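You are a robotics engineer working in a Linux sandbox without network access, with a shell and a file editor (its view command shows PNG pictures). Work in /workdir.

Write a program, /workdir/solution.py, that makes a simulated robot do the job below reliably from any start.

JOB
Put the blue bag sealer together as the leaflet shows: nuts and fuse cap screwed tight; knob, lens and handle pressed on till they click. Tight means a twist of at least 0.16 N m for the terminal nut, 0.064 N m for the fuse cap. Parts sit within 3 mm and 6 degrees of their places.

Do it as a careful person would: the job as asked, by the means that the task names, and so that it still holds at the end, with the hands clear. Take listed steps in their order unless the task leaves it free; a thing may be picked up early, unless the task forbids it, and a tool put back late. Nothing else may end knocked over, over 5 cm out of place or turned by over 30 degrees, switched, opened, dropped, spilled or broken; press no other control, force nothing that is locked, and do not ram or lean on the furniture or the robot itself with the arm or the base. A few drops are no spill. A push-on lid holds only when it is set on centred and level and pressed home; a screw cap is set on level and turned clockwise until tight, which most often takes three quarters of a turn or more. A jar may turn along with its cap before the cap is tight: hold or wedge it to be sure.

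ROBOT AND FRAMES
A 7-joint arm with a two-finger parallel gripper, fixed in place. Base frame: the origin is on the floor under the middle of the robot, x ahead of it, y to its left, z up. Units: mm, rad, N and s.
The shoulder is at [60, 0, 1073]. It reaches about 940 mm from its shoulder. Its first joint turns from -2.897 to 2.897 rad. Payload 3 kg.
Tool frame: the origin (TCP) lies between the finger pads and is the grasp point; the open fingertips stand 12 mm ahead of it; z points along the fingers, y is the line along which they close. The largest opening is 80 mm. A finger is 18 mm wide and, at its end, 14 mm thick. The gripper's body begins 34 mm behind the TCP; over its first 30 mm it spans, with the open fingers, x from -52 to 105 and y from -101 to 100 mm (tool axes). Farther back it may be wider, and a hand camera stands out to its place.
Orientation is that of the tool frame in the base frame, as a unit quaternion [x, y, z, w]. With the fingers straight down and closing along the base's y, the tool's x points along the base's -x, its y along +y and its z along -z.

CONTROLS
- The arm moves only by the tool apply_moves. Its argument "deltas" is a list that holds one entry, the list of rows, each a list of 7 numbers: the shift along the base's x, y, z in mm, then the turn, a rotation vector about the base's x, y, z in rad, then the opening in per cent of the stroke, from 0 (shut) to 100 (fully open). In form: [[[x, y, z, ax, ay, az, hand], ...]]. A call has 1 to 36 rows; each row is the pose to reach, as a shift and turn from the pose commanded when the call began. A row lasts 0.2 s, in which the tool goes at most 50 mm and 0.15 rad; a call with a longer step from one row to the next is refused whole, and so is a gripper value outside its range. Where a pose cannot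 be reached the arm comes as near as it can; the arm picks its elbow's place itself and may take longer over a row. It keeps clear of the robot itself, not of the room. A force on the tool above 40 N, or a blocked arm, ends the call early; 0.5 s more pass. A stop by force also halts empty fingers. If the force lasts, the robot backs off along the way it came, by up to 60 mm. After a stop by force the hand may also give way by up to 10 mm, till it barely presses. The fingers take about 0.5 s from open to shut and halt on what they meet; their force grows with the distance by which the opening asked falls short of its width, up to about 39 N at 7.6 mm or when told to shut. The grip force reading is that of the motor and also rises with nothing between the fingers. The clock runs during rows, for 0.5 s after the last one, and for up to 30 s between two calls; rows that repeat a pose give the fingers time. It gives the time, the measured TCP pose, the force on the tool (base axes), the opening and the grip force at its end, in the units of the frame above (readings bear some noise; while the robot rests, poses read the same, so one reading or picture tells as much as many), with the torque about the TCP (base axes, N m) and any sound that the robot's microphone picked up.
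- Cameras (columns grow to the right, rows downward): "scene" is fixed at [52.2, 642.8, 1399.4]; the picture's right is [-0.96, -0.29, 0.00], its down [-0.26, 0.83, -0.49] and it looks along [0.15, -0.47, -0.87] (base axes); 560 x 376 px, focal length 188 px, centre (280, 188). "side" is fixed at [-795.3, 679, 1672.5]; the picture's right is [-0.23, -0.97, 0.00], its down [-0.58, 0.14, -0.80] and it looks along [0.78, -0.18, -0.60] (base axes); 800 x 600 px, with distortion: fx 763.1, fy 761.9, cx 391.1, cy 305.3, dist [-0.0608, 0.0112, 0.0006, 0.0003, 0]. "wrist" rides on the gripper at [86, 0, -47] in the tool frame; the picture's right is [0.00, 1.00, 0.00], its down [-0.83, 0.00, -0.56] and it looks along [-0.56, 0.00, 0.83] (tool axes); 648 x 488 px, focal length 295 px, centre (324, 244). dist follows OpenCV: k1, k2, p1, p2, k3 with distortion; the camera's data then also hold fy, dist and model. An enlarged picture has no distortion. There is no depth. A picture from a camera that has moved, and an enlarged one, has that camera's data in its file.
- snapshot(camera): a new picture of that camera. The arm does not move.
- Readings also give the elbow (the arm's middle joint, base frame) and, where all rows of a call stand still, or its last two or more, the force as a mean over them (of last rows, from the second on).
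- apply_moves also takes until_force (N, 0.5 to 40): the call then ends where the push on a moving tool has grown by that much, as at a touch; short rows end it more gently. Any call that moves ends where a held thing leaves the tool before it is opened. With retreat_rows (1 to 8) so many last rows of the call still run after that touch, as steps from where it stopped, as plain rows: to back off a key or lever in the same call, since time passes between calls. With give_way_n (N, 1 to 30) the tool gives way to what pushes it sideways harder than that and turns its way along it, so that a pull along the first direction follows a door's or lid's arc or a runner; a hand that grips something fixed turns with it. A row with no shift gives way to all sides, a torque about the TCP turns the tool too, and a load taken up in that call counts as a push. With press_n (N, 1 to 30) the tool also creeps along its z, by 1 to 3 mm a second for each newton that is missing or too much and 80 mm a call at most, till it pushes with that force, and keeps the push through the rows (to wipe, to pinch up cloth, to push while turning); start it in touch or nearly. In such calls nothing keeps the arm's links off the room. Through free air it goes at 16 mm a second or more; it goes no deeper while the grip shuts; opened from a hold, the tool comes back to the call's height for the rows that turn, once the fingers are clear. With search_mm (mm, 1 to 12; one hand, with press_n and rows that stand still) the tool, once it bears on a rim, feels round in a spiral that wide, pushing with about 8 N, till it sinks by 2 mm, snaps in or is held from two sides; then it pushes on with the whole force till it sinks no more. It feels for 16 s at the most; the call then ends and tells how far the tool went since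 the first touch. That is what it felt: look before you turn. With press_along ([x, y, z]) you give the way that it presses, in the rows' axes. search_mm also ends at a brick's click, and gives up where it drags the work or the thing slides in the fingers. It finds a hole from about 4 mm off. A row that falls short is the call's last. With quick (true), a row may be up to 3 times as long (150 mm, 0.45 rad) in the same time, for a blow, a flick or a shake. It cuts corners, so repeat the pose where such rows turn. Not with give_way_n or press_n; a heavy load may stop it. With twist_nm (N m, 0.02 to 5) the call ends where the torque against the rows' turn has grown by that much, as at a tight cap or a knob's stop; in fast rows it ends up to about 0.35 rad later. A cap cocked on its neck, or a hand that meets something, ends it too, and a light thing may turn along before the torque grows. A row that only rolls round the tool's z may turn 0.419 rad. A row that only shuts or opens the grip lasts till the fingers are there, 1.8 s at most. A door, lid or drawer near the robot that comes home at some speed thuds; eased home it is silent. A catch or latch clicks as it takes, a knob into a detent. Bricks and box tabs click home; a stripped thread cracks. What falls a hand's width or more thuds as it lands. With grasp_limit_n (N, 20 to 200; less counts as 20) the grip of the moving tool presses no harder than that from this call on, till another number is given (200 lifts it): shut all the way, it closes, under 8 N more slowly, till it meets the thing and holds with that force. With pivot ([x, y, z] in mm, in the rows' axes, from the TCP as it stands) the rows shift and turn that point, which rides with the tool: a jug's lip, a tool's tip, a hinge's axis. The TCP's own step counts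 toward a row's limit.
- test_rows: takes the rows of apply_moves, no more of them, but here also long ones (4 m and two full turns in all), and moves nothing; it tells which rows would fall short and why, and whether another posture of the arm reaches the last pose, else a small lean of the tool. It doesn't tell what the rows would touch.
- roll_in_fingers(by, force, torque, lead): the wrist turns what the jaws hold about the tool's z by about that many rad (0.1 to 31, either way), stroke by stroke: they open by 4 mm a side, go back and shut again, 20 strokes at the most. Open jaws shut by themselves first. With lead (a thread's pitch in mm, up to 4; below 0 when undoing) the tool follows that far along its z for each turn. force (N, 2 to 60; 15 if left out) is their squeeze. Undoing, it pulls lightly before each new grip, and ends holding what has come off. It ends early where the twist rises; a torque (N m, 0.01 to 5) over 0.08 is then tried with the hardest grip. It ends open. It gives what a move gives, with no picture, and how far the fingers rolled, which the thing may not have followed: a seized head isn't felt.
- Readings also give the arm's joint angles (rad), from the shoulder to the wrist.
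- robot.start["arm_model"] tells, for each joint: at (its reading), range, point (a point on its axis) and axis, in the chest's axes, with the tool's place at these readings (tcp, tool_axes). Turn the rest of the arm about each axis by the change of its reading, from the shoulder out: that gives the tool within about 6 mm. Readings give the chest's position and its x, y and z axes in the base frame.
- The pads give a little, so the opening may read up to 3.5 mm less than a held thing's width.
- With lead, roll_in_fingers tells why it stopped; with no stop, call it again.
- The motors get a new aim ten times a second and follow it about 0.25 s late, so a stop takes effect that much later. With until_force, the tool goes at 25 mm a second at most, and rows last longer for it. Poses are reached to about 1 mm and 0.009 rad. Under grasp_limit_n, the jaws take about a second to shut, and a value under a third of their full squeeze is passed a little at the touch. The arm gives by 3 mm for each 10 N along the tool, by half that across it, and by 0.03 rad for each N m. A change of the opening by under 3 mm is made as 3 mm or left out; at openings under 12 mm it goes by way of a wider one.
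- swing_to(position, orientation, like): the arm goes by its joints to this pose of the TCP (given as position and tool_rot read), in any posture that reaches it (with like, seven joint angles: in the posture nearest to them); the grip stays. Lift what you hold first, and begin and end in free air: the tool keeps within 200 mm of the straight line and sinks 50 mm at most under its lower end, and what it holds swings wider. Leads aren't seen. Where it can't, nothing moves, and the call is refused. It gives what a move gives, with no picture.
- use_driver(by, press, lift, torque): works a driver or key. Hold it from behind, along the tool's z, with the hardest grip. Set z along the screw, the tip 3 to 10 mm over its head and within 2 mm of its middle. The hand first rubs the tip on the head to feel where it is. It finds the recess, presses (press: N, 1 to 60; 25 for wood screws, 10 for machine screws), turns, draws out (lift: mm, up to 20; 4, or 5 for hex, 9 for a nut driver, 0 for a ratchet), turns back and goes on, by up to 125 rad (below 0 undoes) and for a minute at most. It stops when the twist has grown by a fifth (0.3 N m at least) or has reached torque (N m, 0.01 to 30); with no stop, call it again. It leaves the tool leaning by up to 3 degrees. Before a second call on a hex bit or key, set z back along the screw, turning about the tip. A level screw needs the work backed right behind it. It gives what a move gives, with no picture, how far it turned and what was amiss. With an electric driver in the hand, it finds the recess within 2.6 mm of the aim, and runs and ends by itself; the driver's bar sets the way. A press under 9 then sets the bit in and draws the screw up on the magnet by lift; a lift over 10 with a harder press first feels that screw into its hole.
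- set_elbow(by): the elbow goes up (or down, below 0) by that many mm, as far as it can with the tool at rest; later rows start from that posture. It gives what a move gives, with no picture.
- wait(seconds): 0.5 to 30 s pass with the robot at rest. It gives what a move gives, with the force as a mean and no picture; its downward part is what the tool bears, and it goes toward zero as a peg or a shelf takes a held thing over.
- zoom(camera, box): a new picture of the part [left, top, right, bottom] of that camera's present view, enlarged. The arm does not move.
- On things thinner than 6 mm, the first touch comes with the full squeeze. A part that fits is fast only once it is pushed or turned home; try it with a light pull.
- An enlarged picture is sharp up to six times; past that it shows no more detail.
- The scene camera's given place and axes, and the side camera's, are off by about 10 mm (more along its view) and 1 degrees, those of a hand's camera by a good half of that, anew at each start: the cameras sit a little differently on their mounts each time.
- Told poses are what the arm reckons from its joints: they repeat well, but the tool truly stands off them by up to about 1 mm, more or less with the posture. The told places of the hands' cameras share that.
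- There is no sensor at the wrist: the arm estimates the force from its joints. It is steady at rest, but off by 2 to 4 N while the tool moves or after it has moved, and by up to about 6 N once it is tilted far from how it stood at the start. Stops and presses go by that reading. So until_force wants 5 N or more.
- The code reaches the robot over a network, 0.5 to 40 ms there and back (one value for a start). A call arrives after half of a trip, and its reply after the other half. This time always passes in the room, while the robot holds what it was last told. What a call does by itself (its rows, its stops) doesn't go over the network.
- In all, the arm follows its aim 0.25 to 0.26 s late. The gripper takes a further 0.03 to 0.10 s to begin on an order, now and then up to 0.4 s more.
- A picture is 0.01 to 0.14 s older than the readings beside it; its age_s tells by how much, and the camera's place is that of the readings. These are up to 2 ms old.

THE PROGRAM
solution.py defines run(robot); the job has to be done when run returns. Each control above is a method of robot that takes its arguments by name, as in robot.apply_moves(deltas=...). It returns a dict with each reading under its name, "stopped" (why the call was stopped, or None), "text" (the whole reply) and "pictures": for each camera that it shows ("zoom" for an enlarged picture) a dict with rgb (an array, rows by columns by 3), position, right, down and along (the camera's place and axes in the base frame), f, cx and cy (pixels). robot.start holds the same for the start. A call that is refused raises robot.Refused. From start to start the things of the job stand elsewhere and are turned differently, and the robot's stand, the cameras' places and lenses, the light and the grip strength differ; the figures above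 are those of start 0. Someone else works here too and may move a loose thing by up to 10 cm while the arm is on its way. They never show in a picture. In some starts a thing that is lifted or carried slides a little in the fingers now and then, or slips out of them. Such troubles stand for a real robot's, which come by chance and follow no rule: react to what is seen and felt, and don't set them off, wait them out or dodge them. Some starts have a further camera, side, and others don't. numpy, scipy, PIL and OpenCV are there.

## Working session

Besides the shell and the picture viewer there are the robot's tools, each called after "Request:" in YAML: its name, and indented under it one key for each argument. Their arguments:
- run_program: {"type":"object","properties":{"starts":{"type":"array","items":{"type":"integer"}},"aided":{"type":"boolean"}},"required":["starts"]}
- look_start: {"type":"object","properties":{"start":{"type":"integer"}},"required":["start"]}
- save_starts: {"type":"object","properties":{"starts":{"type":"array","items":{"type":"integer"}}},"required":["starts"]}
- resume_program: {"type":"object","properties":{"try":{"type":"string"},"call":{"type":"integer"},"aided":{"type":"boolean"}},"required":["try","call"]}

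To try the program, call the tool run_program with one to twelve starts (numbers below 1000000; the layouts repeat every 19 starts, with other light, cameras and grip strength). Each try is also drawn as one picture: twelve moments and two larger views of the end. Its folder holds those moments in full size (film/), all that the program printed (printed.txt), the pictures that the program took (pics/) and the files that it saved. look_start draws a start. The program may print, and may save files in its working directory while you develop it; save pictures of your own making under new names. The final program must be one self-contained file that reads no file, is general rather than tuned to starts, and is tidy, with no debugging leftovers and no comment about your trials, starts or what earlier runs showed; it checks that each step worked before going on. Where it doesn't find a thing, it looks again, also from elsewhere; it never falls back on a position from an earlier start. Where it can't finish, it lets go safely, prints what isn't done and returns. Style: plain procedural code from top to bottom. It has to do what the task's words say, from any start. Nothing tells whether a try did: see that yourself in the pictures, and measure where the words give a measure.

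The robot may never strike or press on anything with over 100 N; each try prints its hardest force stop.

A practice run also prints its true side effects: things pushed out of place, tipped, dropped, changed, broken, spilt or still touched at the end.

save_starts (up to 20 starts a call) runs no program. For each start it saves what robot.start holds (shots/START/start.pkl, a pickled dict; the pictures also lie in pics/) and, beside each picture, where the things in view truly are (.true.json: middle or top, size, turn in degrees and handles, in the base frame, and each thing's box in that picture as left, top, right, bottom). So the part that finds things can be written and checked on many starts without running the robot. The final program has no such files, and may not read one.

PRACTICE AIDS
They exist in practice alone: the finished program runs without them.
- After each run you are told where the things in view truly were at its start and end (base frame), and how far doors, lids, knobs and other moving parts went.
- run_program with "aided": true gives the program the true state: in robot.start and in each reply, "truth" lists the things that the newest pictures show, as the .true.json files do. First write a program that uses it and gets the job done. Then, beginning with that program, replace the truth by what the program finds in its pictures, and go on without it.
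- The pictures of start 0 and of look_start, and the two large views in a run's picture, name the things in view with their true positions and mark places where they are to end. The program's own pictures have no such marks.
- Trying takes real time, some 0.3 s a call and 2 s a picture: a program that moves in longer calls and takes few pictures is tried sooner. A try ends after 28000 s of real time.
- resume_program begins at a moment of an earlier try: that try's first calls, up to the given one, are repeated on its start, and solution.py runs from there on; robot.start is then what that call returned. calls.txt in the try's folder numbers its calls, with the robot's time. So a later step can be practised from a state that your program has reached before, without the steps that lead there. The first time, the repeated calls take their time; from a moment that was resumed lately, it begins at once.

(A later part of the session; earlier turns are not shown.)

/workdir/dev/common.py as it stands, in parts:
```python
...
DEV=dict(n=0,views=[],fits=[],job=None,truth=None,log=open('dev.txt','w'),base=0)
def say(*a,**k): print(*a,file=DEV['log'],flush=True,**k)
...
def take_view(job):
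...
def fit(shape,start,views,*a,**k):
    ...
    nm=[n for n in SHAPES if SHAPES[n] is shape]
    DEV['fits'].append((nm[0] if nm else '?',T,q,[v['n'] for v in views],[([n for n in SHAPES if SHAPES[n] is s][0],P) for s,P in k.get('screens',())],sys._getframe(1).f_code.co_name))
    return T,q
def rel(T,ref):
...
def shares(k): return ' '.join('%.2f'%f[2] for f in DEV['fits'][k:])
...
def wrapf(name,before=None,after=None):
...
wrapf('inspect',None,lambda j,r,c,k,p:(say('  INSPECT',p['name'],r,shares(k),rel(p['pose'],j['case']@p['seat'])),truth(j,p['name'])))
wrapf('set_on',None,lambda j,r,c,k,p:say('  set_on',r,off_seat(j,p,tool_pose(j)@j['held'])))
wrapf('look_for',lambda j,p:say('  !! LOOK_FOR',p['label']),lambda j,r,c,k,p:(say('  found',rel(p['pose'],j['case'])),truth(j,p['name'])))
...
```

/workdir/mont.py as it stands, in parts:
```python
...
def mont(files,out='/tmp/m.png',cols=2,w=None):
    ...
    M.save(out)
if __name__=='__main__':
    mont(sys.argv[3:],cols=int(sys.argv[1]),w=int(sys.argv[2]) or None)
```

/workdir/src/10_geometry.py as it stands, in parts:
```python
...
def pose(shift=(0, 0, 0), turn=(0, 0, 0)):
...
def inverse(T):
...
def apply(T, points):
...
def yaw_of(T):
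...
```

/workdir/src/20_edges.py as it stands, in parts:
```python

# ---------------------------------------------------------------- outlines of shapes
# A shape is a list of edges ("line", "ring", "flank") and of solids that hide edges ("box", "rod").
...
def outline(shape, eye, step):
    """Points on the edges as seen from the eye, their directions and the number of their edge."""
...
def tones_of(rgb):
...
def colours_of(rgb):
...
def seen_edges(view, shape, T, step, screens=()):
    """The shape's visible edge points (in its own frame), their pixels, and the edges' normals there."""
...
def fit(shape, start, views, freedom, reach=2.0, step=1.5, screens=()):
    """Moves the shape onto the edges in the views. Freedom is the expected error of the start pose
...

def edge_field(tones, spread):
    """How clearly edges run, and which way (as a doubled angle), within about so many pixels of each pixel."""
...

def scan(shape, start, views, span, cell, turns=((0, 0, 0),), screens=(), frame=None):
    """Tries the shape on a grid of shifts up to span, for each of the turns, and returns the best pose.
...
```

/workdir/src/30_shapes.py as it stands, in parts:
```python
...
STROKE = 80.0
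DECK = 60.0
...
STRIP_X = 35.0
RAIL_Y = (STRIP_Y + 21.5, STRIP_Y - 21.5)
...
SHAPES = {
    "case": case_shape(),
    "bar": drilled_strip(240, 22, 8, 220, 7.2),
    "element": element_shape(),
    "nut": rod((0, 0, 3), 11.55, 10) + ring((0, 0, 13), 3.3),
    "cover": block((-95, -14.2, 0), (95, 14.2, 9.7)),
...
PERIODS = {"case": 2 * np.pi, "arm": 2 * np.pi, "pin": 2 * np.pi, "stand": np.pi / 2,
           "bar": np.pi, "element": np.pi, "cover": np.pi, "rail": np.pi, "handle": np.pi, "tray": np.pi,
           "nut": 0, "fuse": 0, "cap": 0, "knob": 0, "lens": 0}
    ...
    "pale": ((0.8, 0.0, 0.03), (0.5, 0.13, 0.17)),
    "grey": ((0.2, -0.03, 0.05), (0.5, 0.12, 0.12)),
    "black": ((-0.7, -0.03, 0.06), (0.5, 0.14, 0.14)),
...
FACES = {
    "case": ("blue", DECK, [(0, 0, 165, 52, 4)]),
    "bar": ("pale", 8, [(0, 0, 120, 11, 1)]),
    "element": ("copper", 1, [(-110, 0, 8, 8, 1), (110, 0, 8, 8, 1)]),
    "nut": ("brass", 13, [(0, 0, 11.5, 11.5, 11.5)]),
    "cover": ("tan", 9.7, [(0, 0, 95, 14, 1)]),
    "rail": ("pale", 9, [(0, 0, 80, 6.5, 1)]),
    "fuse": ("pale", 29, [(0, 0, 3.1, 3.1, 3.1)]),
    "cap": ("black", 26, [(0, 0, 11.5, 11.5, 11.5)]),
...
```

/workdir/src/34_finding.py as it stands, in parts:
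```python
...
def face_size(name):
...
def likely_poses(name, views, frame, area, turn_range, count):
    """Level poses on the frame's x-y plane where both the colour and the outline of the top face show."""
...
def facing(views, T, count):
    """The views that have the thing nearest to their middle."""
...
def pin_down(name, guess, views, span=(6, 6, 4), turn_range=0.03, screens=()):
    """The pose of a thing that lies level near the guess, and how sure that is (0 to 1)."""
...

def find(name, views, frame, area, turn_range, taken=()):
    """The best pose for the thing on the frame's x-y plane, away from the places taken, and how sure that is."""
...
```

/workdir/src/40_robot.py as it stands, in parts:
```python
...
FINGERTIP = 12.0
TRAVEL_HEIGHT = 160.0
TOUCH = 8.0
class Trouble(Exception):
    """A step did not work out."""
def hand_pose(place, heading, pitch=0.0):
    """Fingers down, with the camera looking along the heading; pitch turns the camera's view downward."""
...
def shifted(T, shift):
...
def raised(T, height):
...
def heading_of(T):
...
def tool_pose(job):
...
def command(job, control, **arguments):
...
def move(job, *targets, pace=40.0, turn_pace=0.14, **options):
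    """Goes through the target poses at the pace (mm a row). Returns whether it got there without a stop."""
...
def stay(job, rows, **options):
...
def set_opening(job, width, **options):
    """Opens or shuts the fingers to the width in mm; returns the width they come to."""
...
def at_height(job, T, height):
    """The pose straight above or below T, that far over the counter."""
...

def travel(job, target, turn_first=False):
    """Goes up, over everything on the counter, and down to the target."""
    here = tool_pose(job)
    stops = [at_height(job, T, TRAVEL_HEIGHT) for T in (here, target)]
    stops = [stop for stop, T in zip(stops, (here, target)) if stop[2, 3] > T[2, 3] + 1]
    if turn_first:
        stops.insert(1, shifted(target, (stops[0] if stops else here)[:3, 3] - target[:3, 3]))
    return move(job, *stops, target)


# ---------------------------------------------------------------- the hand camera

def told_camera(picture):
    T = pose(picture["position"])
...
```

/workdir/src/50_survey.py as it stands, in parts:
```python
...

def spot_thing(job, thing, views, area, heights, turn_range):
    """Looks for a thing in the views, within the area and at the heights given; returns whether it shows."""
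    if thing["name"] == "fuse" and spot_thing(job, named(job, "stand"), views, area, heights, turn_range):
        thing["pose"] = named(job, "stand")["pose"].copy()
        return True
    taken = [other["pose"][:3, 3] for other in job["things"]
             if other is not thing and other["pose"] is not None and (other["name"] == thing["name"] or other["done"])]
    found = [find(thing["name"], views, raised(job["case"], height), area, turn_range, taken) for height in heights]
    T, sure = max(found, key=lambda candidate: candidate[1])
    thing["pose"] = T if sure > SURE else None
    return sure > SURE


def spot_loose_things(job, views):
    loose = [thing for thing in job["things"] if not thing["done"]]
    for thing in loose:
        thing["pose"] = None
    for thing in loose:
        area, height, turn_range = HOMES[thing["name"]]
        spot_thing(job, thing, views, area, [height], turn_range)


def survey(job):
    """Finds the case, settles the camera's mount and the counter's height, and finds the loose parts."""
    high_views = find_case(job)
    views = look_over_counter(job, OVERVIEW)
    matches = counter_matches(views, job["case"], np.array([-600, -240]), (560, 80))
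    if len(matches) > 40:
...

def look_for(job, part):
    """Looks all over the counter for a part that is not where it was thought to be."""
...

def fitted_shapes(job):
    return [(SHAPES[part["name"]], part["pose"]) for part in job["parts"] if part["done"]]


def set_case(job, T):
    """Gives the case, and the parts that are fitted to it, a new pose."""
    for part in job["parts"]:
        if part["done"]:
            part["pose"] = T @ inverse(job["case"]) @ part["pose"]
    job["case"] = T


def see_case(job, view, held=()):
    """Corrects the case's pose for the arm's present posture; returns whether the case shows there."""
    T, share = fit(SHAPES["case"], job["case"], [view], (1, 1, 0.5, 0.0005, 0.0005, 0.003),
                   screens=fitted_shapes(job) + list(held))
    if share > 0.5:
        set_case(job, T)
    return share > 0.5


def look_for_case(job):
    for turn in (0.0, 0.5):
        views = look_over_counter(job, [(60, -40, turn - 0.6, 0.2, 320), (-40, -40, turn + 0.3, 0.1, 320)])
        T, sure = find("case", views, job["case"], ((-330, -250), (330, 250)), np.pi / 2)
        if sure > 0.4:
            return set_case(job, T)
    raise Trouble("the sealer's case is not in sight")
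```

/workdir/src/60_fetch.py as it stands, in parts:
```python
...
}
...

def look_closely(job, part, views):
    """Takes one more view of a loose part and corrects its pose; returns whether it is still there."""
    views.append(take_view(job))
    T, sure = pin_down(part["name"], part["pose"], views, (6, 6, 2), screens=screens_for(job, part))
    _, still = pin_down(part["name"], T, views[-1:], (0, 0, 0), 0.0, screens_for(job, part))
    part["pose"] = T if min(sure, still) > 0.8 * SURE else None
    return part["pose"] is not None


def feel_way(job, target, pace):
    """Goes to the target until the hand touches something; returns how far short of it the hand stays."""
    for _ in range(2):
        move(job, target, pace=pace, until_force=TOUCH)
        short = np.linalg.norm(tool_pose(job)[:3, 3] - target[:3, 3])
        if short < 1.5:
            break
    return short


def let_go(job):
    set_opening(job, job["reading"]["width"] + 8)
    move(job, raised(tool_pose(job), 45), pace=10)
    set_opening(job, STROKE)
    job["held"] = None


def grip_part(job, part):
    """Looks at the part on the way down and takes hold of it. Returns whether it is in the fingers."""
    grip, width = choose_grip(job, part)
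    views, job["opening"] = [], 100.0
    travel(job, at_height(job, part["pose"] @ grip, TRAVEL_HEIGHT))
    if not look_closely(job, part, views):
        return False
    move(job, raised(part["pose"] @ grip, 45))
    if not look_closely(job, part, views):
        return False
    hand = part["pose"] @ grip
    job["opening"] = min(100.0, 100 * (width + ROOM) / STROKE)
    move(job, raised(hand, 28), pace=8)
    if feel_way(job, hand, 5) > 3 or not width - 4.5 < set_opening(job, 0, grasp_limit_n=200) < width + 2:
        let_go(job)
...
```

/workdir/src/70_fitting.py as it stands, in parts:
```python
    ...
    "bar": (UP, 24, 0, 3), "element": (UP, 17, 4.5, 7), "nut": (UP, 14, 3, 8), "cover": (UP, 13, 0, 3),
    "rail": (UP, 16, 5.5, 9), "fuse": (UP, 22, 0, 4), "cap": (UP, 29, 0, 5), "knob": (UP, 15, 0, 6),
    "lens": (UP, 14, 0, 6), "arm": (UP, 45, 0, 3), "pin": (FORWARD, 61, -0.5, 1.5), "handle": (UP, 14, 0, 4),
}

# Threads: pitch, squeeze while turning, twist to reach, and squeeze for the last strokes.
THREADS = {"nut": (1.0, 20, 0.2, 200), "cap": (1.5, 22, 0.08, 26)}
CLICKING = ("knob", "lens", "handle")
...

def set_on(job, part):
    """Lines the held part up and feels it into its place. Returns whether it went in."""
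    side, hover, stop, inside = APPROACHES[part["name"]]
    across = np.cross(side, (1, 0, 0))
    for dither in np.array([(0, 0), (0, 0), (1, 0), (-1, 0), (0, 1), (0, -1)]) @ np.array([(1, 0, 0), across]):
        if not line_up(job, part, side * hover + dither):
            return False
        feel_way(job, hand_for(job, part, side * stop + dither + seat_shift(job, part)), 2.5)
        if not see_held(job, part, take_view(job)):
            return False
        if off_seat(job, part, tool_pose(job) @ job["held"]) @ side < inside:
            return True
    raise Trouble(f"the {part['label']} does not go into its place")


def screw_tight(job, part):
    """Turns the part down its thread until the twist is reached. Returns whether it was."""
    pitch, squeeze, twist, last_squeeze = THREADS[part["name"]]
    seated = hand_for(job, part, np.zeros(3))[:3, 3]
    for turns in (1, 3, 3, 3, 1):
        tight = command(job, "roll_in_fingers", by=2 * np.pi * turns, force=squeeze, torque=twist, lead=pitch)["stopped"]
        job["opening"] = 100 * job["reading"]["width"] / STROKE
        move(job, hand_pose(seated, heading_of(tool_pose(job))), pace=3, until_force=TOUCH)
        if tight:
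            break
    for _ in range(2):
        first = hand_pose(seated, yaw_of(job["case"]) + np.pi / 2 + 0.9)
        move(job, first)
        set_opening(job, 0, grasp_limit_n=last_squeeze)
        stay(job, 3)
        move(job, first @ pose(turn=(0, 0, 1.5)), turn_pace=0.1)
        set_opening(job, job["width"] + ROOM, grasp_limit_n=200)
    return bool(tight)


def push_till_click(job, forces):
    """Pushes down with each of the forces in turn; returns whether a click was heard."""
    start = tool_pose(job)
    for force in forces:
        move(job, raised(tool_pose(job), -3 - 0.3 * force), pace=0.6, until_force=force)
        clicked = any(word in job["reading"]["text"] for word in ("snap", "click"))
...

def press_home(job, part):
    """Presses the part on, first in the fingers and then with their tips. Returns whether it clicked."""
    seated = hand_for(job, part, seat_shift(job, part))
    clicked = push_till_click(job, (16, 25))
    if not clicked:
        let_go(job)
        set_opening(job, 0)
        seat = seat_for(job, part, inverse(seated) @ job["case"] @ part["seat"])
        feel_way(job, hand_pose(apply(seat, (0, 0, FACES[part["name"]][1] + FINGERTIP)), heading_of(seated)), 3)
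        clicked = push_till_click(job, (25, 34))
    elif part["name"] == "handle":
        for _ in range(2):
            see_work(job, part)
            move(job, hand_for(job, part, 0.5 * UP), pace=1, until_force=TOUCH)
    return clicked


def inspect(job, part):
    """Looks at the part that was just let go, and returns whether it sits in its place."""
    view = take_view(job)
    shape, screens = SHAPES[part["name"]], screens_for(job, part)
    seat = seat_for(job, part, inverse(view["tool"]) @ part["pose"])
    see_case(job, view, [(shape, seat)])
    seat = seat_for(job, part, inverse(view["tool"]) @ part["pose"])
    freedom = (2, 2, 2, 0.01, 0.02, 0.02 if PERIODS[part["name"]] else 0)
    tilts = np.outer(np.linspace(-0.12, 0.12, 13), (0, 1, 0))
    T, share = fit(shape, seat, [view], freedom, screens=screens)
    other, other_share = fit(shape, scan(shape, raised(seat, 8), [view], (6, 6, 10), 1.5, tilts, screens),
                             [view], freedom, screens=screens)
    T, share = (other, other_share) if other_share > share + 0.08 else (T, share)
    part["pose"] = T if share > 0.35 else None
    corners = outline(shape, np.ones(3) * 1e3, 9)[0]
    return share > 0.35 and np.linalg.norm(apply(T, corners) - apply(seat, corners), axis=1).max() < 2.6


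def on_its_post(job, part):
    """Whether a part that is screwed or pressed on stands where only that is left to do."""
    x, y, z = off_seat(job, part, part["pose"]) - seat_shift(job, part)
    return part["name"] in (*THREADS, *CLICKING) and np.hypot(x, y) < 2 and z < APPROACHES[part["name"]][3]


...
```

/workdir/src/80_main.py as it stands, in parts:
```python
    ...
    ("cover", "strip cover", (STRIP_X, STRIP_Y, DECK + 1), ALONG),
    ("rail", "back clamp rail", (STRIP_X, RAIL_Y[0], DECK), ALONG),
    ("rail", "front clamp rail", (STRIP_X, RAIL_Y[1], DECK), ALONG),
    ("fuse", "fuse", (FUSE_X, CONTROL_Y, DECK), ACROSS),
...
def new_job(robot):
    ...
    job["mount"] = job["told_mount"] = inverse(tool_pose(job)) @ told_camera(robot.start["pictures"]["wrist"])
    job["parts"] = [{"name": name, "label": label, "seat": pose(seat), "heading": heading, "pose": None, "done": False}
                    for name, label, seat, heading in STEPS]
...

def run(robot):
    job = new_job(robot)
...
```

```bash
cd /workdir
cat > show.py <<'E'
import sys,pickle,cv2,numpy as np,glob
exec(''.join(open(f).read() for f in sorted(glob.glob('/workdir/src/*.py'))))
from mont import mont
def load(run):
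    L=pickle.load(open('/workdir/runs/%s/log.pkl'%run,'rb')); V={}
    for v in L['views']:
        v['rgb']=cv2.imdecode(np.frombuffer(v['rgb'],np.uint8),1); V[v['n']]=v
    L['V']=V; return L
def full(L,n):
    v=L['V'][n]
    if 'tones' not in v:
        v['tones']=tones_of(v['rgb']); v['colours']=colours_of(v['rgb']); set_mount([v],L['job']['mount'])
    return v
def draw(v,items,crop=None,size=640):
    pts=[seen_edges(v,SHAPES[n],T,1.0,sc)['pixels'] for n,T,sc in items]
    H,W=v['rgb'].shape[:2]; x0,y0,x1,y1=0,0,W,H
    if crop and len(pts) and len(pts[-1]):
        c=(pts[-1].min(0)+pts[-1].max(0))/2; h=max(45,(pts[-1].max(0)-pts[-1].min(0)).max()/2+15)
        x0,y0=int(max(0,c[0]-h*1.33)),int(max(0,c[1]-h)); x1,y1=int(min(W,c[0]+h*1.33)),int(min(H,c[1]+h))
    s=min(size/(x1-x0),size*.753/(y1-y0)); im=cv2.resize(v['rgb'][y0:y1,x0:x1],None,fx=s,fy=s,interpolation=cv2.INTER_CUBIC)
    for k,p in enumerate(pts):
        for q in (p+.5-(x0,y0))*s: cv2.circle(im,(int(q[0]),int(q[1])),0 if s<1.5 else 1,[(0,255,0),(255,0,255),(255,255,0),(0,255,255)][k%4],-1)
    cv2.putText(im,str(v['n']),(5,18),0,.6,(255,255,0),2); return im
if __name__=='__main__':
    L=load(sys.argv[1]); out=[]
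    for a in sys.argv[2:]:
        n,*nm=a.split(':'); v=full(L,int(n))
        F=[f for f in L['fits'] if f[3][-1]==int(n) and f[0]!='?' and (not nm or f[0]==nm[0])][-3:]
        print(n,[(f[0],round(f[2],2),f[5]) for f in F])
        out.append(draw(v,[(f[0],f[1],[(SHAPES[s],P) for s,P in f[4]]) for f in F],bool(nm)))
    mont(out,cols=2)
E
grep -A22 "## front clamp" runs/017_start1/dev.txt | cut -c1-200;  grep -A22 "## fuse" runs/017_start4/dev.txt | cut -c1-200
```

```text
## front clamp rail
   look#176 True 0.91 0.91 [-0.1  0.1 -0.8] [ 0  0 -1] at [-329.2  -20.7   11.3] [  0   1 -79]
   look#178 True 0.89 0.88 [0.  0.  0.3] [0 0 0] at [-329.1  -20.7   11.5] [  0   1 -78]
  grip True w 12.0 force 32.8 at [-298.8  -23.2   27.9 heading 3.06 wrist 0.27
   held#183 True 0.69 0.69 [-0.  -0.   0.2] [ 0  3 -2] w 12.0
   held#185 True 0.80 0.81 [-0.1  0.   0.1] [ 0 -2  0] w 12.0
   case#185 True 0.76 [-0.1 -0.1  0.2] [0 0 0]
   held#187 True 0.90 0.90 [ 0.  -0.  -0.2] [ 0  3 -1] w 12.0
   case#187 True 0.73 [ 0.2  0.  -0.3] [0 0 0]
   held#189 True 0.91 0.91 [-0.1  0.  -0.1] [0 1 0] w 12.0
   case#189 True 0.73 [-0.2  0.1  0.2] [0 0 0]
  #190 apply {'until_force': 8.0} [64.9 -9.1 84.7] F [-1.7, -1.7, 0.5] w 12.0 | stopped in row 6: touch
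  #191 apply {'until_force': 8.0} [65.  -9.1 84.6] F [-1.6, -1.7, 0.6] w 12.0 | stopped in row 3: touch
   held#192 True 0.92 0.92 [ 0.1 -0.   0.2] [0 4 1] w 12.0
  set_on True [-0.6  0.4  8.5]
   case#196 True 0.70 [ 0.2 -0.1 -0. ] [ 0  0 -1]
  INSPECT rail False 0.70 0.76 0.84 [-2.3 -2.8 -1.4] [  2 -22   2]
   TRUE clamp rail [ 35.5 -10.9  71.9] yaw 0 tilt 20 [65. 78.]
   TRUE clamp rail [35.8 34.4 63.9] yaw 0 tilt 0 [60. 69.]
   look#198 True 0.78 0.81 [0.7 0.4 0.1] [ 0  0 -1] at [ 33.5 -11.9  58.6] [  2 -22   1]
   look#200 True 0.76 0.76 [-0.3 -0.2  0.1] [0 0 0] at [ 33.2 -12.   58.7] [  2 -22   1]
  #202 apply {'until_force': 8.0} [ 63.9 -11.1  82.7] F [-1.6, -2.5, 0.4] w 23.0 | stopped in row 7: touch
  #203 apply {'until_force': 8.0} [ 63.7 -11.1  82.5] F [-1.4, -3.3, 0.6] w 22.8 | stopped in row 3: touch
## fuse
   look#195 True 0.48 0.48 [ 0.9 -0.4  2. ] [0 0 0] at [ 353.2 -162.1    5.3] [  1   0 -24]
   look#197 True 0.53 0.60 [-1.3  1.  -2.5] [0 0 0] at [ 352.  -161.1    2.8] [  1   0 -24]
  grip True w 5.2 force 33.0 at [ 352.2 -161.6   34.9 heading 2.07 wrist 0.43
   held#202 True 0.68 0.71 [-0.2  0.1  0.2] [-1  3  0] w 5.2
   held#204 True 0.61 0.65 [ 0.4 -0.5  0.3] [0 0 0] w 5.0
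   case#204 True 0.63 [-0.1 -0.6 -0.5] [0 0 0]
   held#206 True 0.67 0.68 [ 0.  -0.2  0.2] [0 1 0] w 5.2
   case#206 True 0.60 [0.1 0.  0.1] [0 0 0]
   held#208 True 0.65 0.58 [ 0.1 -0.1  0.1] [0 0 0] w 5.0
   case#208 True 0.60 [-0.1  0.1 -0. ] [0 0 0]
   held#210 False 0.17 0.25 [-4.8  9.7  9.3] [104  58   0] w 5.2
  set_on False [ 1.1 11.2  9.5]
  !! LOOK_FOR fuse
  spotted [('stand', (352, -161, 4, -0.02)), ('tray', (295, -88, -3, -0.03)), ('fuse', (352, -161, 4, -0.02)), ('cap', (229, -100, 4, -0.0)), ('knob', (293, -116, 4, 0.0)), ('lens', (379, -123, 4, 0.0
  found [ 352.5 -161.2    4. ] [  0   0 -19]
   look#227 False 0.49 0.47 None at None
  grip False w 80.0 force 0.0 at [ 352.3 -162.   160.  heading 2.08 wrist 0.44
  !! LOOK_FOR fuse
  spotted [('stand', (353, -161, 4, -0.02)), ('tray', (294, -90, 0, -0.03)), ('fuse', (353, -161, 4, -0.02)), ('cap', (229, -100, 4, -0.0)), ('knob', (293, -116, 4, 0.0)), ('lens', (379, -123, 4, 0.0)
  found [ 352.5 -161.2    4. ] [  0   0 -20]
   look#241 False 0.48 0.48 None at None
  grip False w 80.0 force 0.1 at [ 352.6 -162.2  160.  heading 2.08 wrist 0.44
```

```bash
cd /workdir && ./py show.py 017_start1 189 192 196:rail 200:rail && cp /tmp/m.png /tmp/m1.png && ./py show.py 017_start4 195:fuse 197:fuse 208:fuse 227:fuse
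```

```text
189 [('rail', 0.91, 'see_held'), ('rail', 0.91, 'see_held'), ('case', 0.73, 'see_case')]
192 [('rail', 0.92, 'see_held'), ('rail', 0.92, 'see_held')]
196 [('rail', 0.76, 'inspect'), ('rail', 0.84, 'inspect')]
200 [('rail', 0.76, 'pin_down'), ('rail', 0.76, 'pin_down')]
195 [('fuse', 0.48, 'pin_down'), ('fuse', 0.48, 'pin_down')]
197 [('fuse', 0.53, 'pin_down'), ('fuse', 0.6, 'pin_down')]
208 [('fuse', 0.65, 'see_held'), ('fuse', 0.58, 'see_held')]
227 [('fuse', 0.49, 'pin_down'), ('fuse', 0.47, 'pin_down')]
```

View /tmp/m1.png

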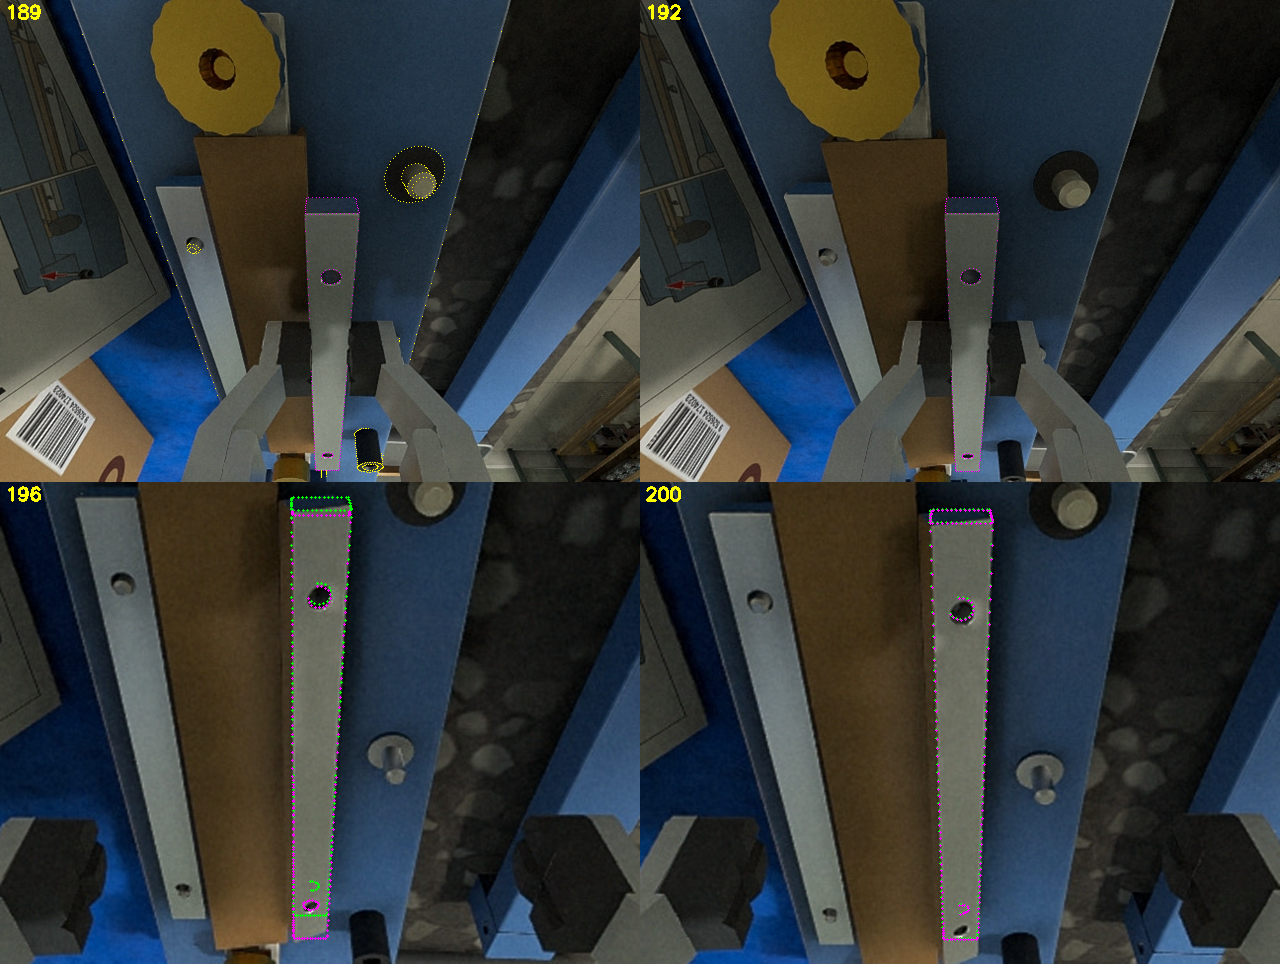

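View /tmp/m.png

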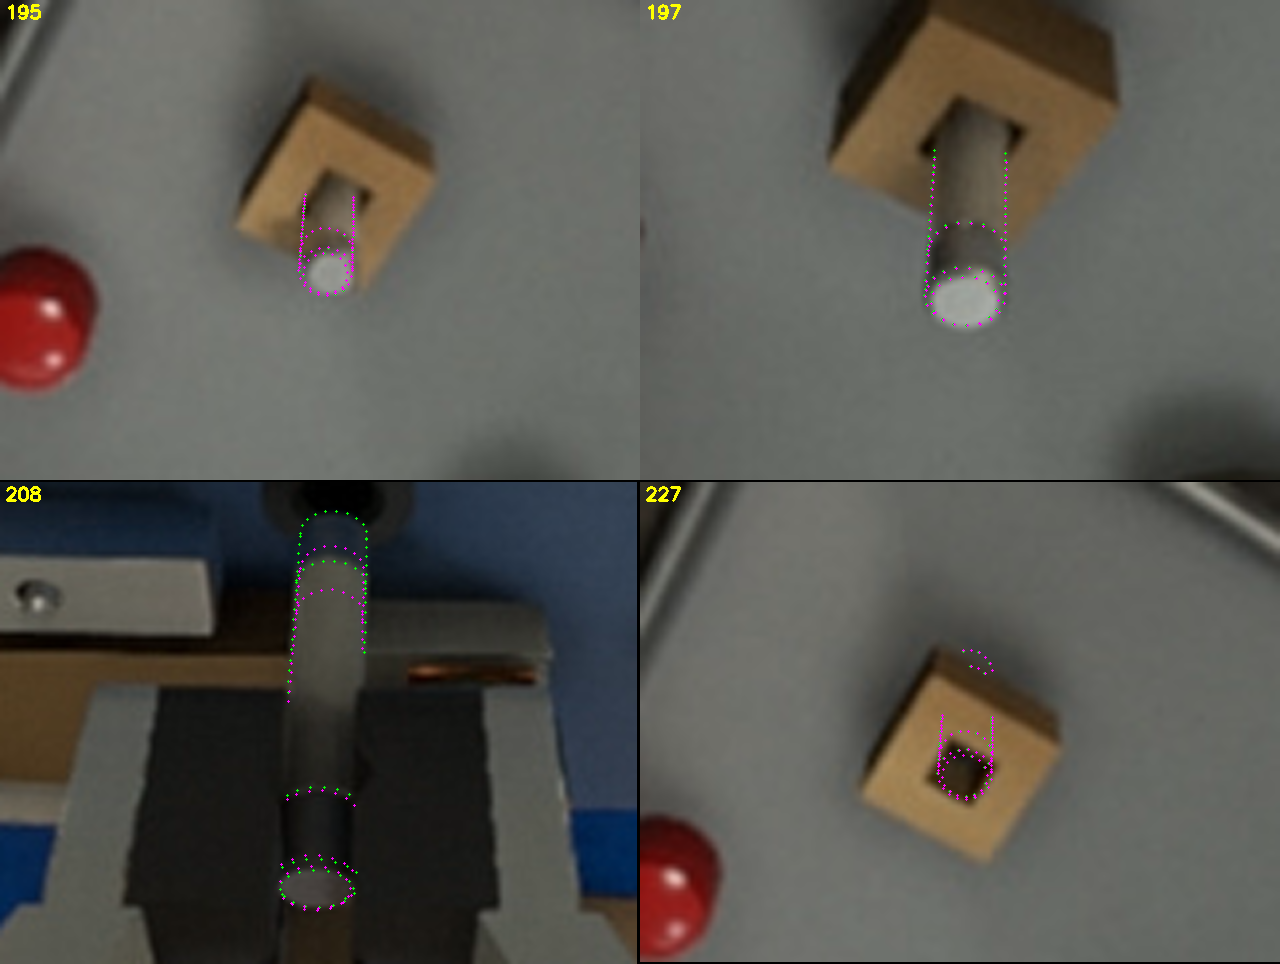

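```bash
cd /workdir && python3 - <<'E'
def sub(path,old,new):
    s=open(path).read(); assert s.count(old)==1,(path,old,s.count(old)); open(path,'w').write(s.replace(old,new))
def between(path,a,b,new):
    s=open(path).read(); i=s.index(a); j=s.index(b,i) if b else len(s); open(path,'w').write(s[:i]+new+s[j:])
sub('src/30_shapes.py','"fuse": ("pale", 29,','"fuse": ("steel", 32,')
sub('src/30_shapes.py','''    "grey": (''','''    "steel": ((0.5, 0.0, 0.03), (0.9, 0.13, 0.17)),
    "grey": (''')
between('src/34_finding.py','def find(',None,'''def find(name, views, frame, area, turn_range, doubts=()):
    """The best pose for the thing on the frame's x-y plane, and how sure that is.
    Each doubt is a place and the amount by which a find there counts less."""
    best = (None, 0.0)
    for guess in likely_poses(name, views, frame, area, turn_range, 5 + len(doubts) // 2):
        if name == "pin":
            found = [pin_down(name, guess, facing(views, guess, 3), (4, 4, 4), turn_range)]
        else:
            flips = (0, np.pi) if PERIODS[name] > np.pi else (0,)
            found = [pin_down(name, guess @ pose(turn=(0, 0, flip)), facing(views, guess, 3),
                              turn_range=min(0.15, 3 / face_size(name))) for flip in flips]
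        for T, sure in found:
            sure -= sum(doubt for place, doubt in doubts if np.linalg.norm(T[:2, 3] - place[:2]) < 12)
            best = (T, sure) if sure > best[1] else best
    return best
''')
between('src/50_survey.py','def spot_thing(','def spot_loose_things','''def spot_thing(job, thing, views, area, heights, turn_range):
    """Looks for a thing in the views, within the area and at the heights given; returns whether it shows."""
    doubts = [(place, 0.12) for place in thing["missed"]]
    doubts += [(other["pose"][:3, 3], 1.0) for other in job["things"] if other is not thing
               and other["pose"] is not None and other["name"] == thing["name"]]
    found = [find(thing["name"], views, raised(job["case"], height), area, turn_range, doubts) for height in heights]
    T, sure = max(found, key=lambda candidate: candidate[1])
    thing["pose"] = T if sure > SURE else None
    return sure > SURE


''')
between('src/50_survey.py','def spot_loose_things(','def survey','''def spot_loose_things(job, views):
    """Looks for everything that is not fitted yet where it usually lies; the fuse stands in its stand."""
    loose = [thing for thing in job["things"] if not thing["done"]]
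    for thing in loose:
        thing["pose"] = None
    for thing in loose:
        area, height, turn_range = HOMES[thing["name"]]
        if thing["name"] == "fuse" and len(thing["missed"]) < 2 and named(job, "stand")["pose"] is not None:
            thing["pose"] = named(job, "stand")["pose"].copy()
        else:
            spot_thing(job, thing, views, area, [height], turn_range)


''')
between('src/50_survey.py','def look_for(job',None,'''def fitted_shapes(job):
    return [(SHAPES[part["name"]], part["pose"]) for part in job["parts"] if part["done"]]


def set_case(job, T):
    """Gives the case, and the parts that are fitted to it, a new pose."""
    for part in job["parts"]:
        if part["done"]:
            part["pose"] = T @ inverse(job["case"]) @ part["pose"]
    job["case"] = T


def see_case(job, view, others=()):
    """Corrects the pose of the case, which slides easily; returns whether it shows in the view."""
    shape, screens = SHAPES["case"], fitted_shapes(job) + list(others)
    turns = np.outer(np.linspace(-0.06, 0.06, 13), (0, 0, 1))
    T, share = fit_near_or_far(shape, job["case"], scan(shape, job["case"], [view], (12, 12, 0), 1.5, turns, screens),
                               view, (1, 1, 0.5, 0.0005, 0.0005, 0.003), screens)
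    if share > 0.5:
        set_case(job, T)
    return share > 0.5


def look_for_case(job):
    """Finds the case again after it has been moved."""
    for turn in (0.0, 0.5):
        views = look_over_counter(job, [(60, -40, turn - 0.6, 0.2, 320), (-40, -40, turn + 0.3, 0.1, 320)])
        T, sure = find("case", views, job["case"], ((-330, -250), (330, 250)), np.pi / 2)
        if sure > 0.4:
            set_case(job, T)
            return
    raise Trouble("the sealer's case is not in sight")


def look_for(job, part):
    """Looks all over the counter for a part that is not where it was thought to be."""
    job["opening"] = 100.0
    for turn in (0.0, -0.5):
        views = look_over_counter(job, [(x, y, own + turn, *rest) for x, y, own, *rest in OVERVIEW])
        if not see_case(job, facing(views, job["case"], 1)[0]):
            look_for_case(job)
        spot_loose_things(job, views)
        heights = sorted({HOMES[part["name"]][1], 10 if part["name"] == "pin" else 2, DECK + 4})
        if part["pose"] is not None or spot_thing(job, part, views, COUNTER, heights, np.pi):
            return
    raise Trouble(f"the {part['label']} is not in sight")
''')
sub('src/20_edges.py','def edge_field(','''def fit_near_or_far(shape, near, far, view, freedom, screens, step=1.5):
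    """Fits the shape from the pose that is expected and from another one, which has to do clearly better."""
    fits = [fit(shape, start, [view], freedom, step=step, screens=screens) for start in (near, far)]
    return fits[1] if fits[1][1] > max(fits[0][1] + 0.08, 0.45) else fits[0]


def edge_field(''')
between('src/60_fetch.py','def look_closely(',None,'''def look_closely(job, part, views):
    """Takes one more view of a loose part and corrects its pose; returns whether it is still there."""
    views.append(take_view(job))
    T, sure = pin_down(part["name"], part["pose"], views, (6, 6, 2), screens=screens_for(job, part))
    _, still = pin_down(part["name"], T, views[-1:], (0, 0, 0), 0.0, screens_for(job, part))
    if min(sure, still) < 0.8 * SURE:
        return False
    part["pose"] = T
    return True


def feel_way(job, target, pace):
    """Goes to the target until the hand touches something; returns how far short of it the hand stays."""
    for _ in range(2):
        move(job, target, pace=pace, until_force=TOUCH)
        short = np.linalg.norm(tool_pose(job)[:3, 3] - target[:3, 3])
        if short < 1.5:
            break
    return short


def let_go(job):
    set_opening(job, job["reading"]["width"] + 8)
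    move(job, raised(tool_pose(job), 45), pace=10)
    set_opening(job, STROKE)
    job["held"] = None


def holding(job):
    return job["held"] is not None and job["reading"]["width"] > job["width"] - 2.5


def put_back(job):
    """Sets what is still in the fingers down where it was taken from, and lets go."""
    if holding(job):
        travel(job, raised(job["taken_at"], 30))
        feel_way(job, job["taken_at"], 3)
    let_go(job)


def grip_part(job, part):
    """Looks at the part on the way down and takes hold of it. Returns whether it is in the fingers."""
    grip, width = choose_grip(job, part)
    views, job["opening"] = [], 100.0
    travel(job, at_height(job, part["pose"] @ grip, TRAVEL_HEIGHT))
    if not look_closely(job, part, views):
        return False
    move(job, raised(part["pose"] @ grip, 45))
    if not look_closely(job, part, views):
        return False
    hand = part["pose"] @ grip
    job["opening"] = min(100.0, 100 * (width + ROOM) / STROKE)
    move(job, raised(hand, 28), pace=8)
    if feel_way(job, hand, 5) > 8 or not width - 4.5 < set_opening(job, 0, grasp_limit_n=200) < width + 2:
        let_go(job)
        return False
    job["held"], job["width"], job["taken_at"] = inverse(grip), job["reading"]["width"], tool_pose(job)
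    job["held"][[0, 2], 3] = (inverse(tool_pose(job)) @ part["pose"])[[0, 2], 3]
    return True


def see_held(job, part, view):
    """Corrects where the part sits in the fingers, in which it may have slid; returns whether it shows there."""
    shape, start, screens = SHAPES[part["name"]], view["tool"] @ job["held"], screens_for(job, part)
    closing = np.abs(job["held"][1, :3]) > 0.7
    freedom = np.r_[np.where(closing, 0.3, 1.0), np.where(closing, 0.02, 0.004)]
    if not PERIODS[part["name"]]:
        freedom = np.array([1, 1, 0.5, 0.005, 0.005, 0])
    tilts = np.outer(np.linspace(-0.24, 0.24, 17), (0, 1, 0))
    slid = scan(shape, start, [view], (9, 0, 9), 1.0, tilts, screens, view["tool"])
    T, share = fit_near_or_far(shape, start, slid, view, freedom, screens, 0.8)
    if share > 0.35:
        job["held"] = inverse(view["tool"]) @ T
    return share > 0.35 and holding(job)
''')
sub('src/70_fitting.py','"rail": (UP, 16, 5.5, 9)','"rail": (UP, 16, 5.5, 7.5)')
sub('src/70_fitting.py','''# Threads: pitch, squeeze while turning, twist to reach, and squeeze for the last strokes.
THREADS = {"nut": (1.0, 20, 0.2, 200), "cap": (1.5, 22, 0.08, 26)}''','''# Threads: their pitch and the twist that they are turned to, a little over the one asked for.
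THREADS = {"nut": (1.0, 0.19), "cap": (1.5, 0.085)}''')
between('src/70_fitting.py','def set_on(','def push_till_click','''def set_on(job, part):
    """Lines the held part up and feels it into its place. Returns whether it went in."""
    side, hover, stop, inside = APPROACHES[part["name"]]
    across = np.array([(1, 0, 0), np.cross(side, (1, 0, 0))])
    for dither in np.array([(0, 0), (0, 0), (0, 0.8), (0, -0.8), (0.8, 0), (-0.8, 0)]) @ across:
        if not line_up(job, part, side * hover + dither):
            return False
        feel_way(job, hand_for(job, part, side * stop + dither + seat_shift(job, part)), 2.5)
        see_held(job, part, take_view(job))
        if not holding(job) or off_seat(job, part, tool_pose(job) @ job["held"]) @ side < inside:
            return holding(job)
    move(job, hand_for(job, part, side * hover), pace=10)
    return False


def see_at_seat(job, part):
    """Looks for the part on or just over its seat. Returns how far it is from sitting right, in mm."""
    view, shape = take_view(job), SHAPES[part["name"]]
    if not see_case(job, view, [(shape, job["case"] @ part["seat"])]):
        return None
    seat, screens = job["case"] @ part["seat"], screens_for(job, part)
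    tilts = np.outer(np.linspace(-0.12, 0.12, 13), (0, 1, 0))
    perched = scan(shape, raised(seat, 8), [view], (6, 6, 10), 1.5, tilts, screens)
    T, share = fit_near_or_far(shape, seat, perched, view, (2, 2, 2, 0.01, 0.02, 0.02 * bool(PERIODS[part["name"]])), screens)
    part["pose"] = T if share > 0.5 else None
    points = outline(shape, np.full(3, 1e3), 9)[0]
    return np.linalg.norm(apply(T, points) - apply(seat, points), axis=1).max() if share > 0.5 else np.inf


def wring(job, part):
    """Gives the part two last strokes with a hard grip, which end with the fingers slipping on it."""
    start = hand_pose(tool_pose(job)[:3, 3], yaw_of(job["case"]) + np.pi / 2 + 0.9)
    for _ in range(2):
        move(job, start)
        set_opening(job, 0, grasp_limit_n=38)
        stay(job, 3)
        move(job, start @ pose(turn=(0, 0, 1.5)), turn_pace=0.1)
        set_opening(job, GRIPS[part["name"]][0] + ROOM, grasp_limit_n=200)


def screw_tight(job, part):
    """Turns the part down its thread. Returns whether it is down and stands the twist without turning on."""
    pitch, twist = THREADS[part["name"]]
    wrung = False
    for _ in range(7):
        rolled = command(job, "roll_in_fingers", by=5 * np.pi, force=20, torque=twist, lead=pitch)
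        job["opening"] = 100 * rolled["width"] / STROKE
        if wrung and rolled["stopped"] and rolled["fingers rolled"] < 1.5:
            return True
        gap = see_at_seat(job, part)
        if gap is None or part["pose"] is None or not on_its_post(job, part):
            return False
        height = max(0.0, off_seat(job, part, part["pose"])[2])
        place = apply(job["case"] @ part["seat"], np.add(GRIPS[part["name"]][1], height * UP))
        move(job, hand_pose(place, heading_of(tool_pose(job))), pace=3, until_force=TOUCH)
        wrung = bool(rolled["stopped"]) and height < 1.5
        if wrung:
            wring(job, part)
    return False


''')
between('src/70_fitting.py','def press_home(',None,'''def press_home(job, part):
    """Presses the part on, first in the fingers and then with their tips. Returns whether it clicked."""
    top = apply(tool_pose(job) @ job["held"], (0, 0, FACES[part["name"]][1]))
    clicked = push_till_click(job, (16, 25))
    if not clicked:
        let_go(job)
        set_opening(job, 0)
        feel_way(job, hand_pose(top + (FINGERTIP - 3) * UP, heading_of(tool_pose(job))), 3)
        clicked = push_till_click(job, (25, 34))
    elif part["name"] == "handle":
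        for _ in range(2):
            see_work(job, part)
            move(job, hand_for(job, part, 0.5 * UP), pace=1, until_force=TOUCH)
    return clicked


def inspect(job, part):
    """Looks down at the part's seat with open fingers; returns whether the part sits there."""
    for _ in range(2):
        heading = yaw_of(job["case"]) + part["heading"]
        travel(job, hand_pose(apply(job["case"] @ part["seat"], GRIPS[part["name"]][1]) + 50 * UP, heading), low=True)
        gap = see_at_seat(job, part)
        if gap is not None:
            return gap < 2.6
        look_for_case(job)
    raise Trouble("the sealer's case does not show clearly")


def on_its_post(job, part):
    """Whether a part that is screwed or pressed on stands where only that is left to do."""
    x, y, z = off_seat(job, part, part["pose"]) - seat_shift(job, part)
    return part["name"] in (*THREADS, *CLICKING) and np.hypot(x, y) < 3 and z < APPROACHES[part["name"]][3] + 1


def fit_part(job, part):
    """Fetches the part and fits it, trying again when it is lost or does not sit right."""
    fast, brought = part["name"] not in (*THREADS, *CLICKING), False
    for _ in range(6):
        if part["pose"] is None:
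            look_for(job, part)
        if not grip_part(job, part):
            part["missed"].append(part["pose"][:3, 3])
            part["pose"] = None
        elif on_its_post(job, part) or carry(job, part) and set_on(job, part):
            if part["name"] in THREADS:
                fast = screw_tight(job, part)
            elif not fast:
                fast = press_home(job, part)
            let_go(job)
            brought = True
        else:
            put_back(job)
            brought = True
        if brought and inspect(job, part) and fast:
            part["done"] = True
            return
    raise Trouble(f"the {part['label']} does not sit right")
''')
between('src/40_robot.py','def travel(','# ------','''def travel(job, target, turn_first=False):
    """Goes to the target: straight if it is close by, else up, over everything on the counter, and down."""
    here = tool_pose(job)
    if np.linalg.norm(target[:2, 3] - here[:2, 3]) < 15:
        return move(job, target)
    stops = [at_height(job, T, TRAVEL_HEIGHT) for T in (here, target)]
    stops = [stop for stop, T in zip(stops, (here, target)) if stop[2, 3] > T[2, 3] + 1]
    if turn_first:
        stops.insert(1, shifted(target, (stops[0] if stops else here)[:3, 3] - target[:3, 3]))
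    return move(job, *stops, target)


''')
sub('src/70_fitting.py',', heading), low=True)',', heading))')
sub('src/80_main.py','(STRIP_X, RAIL_Y[0], DECK)','(STRIP_X, RAIL_Y[0] + 0.5, DECK)')
sub('src/80_main.py','(STRIP_X, RAIL_Y[1], DECK)','(STRIP_X, RAIL_Y[1] - 0.5, DECK)')
between('src/80_main.py','    job["parts"] = [','def run(','''    job["parts"] = [{"name": name, "label": label, "seat": pose(seat), "heading": heading}
                    for name, label, seat, heading in STEPS]
    job["things"] = [{"name": "stand"}, {"name": "tray"}] + job["parts"]
    for thing in job["things"]:
        thing.update(pose=None, done=False, missed=[])
    return job


def clear_away(job):
    """Puts back what is still held and lifts the hand clear."""
    if job["held"] is not None:
        put_back(job)
    if job["case"] is not None:
        move(job, at_height(job, tool_pose(job), TRAVEL_HEIGHT + 60))


''')
sub('dev/common.py',"wrapf('set_on'","wrapf('see_at_seat',None,lambda j,r,c,k,p:say('   seat#%d'%DEV['n'],None if r is None else round(r,1),shares(k),rel(p['pose'],j['case']@p['seat'])))\nwrapf('set_on'")
sub('dev/common.py',"sys._getframe(1).f_code.co_name))","sys._getframe(3 if sys._getframe(1).f_code.co_name=='<listcomp>' else 1).f_code.co_name))")
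E
./build.sh dev/common.py
```

```text
(no output)
```

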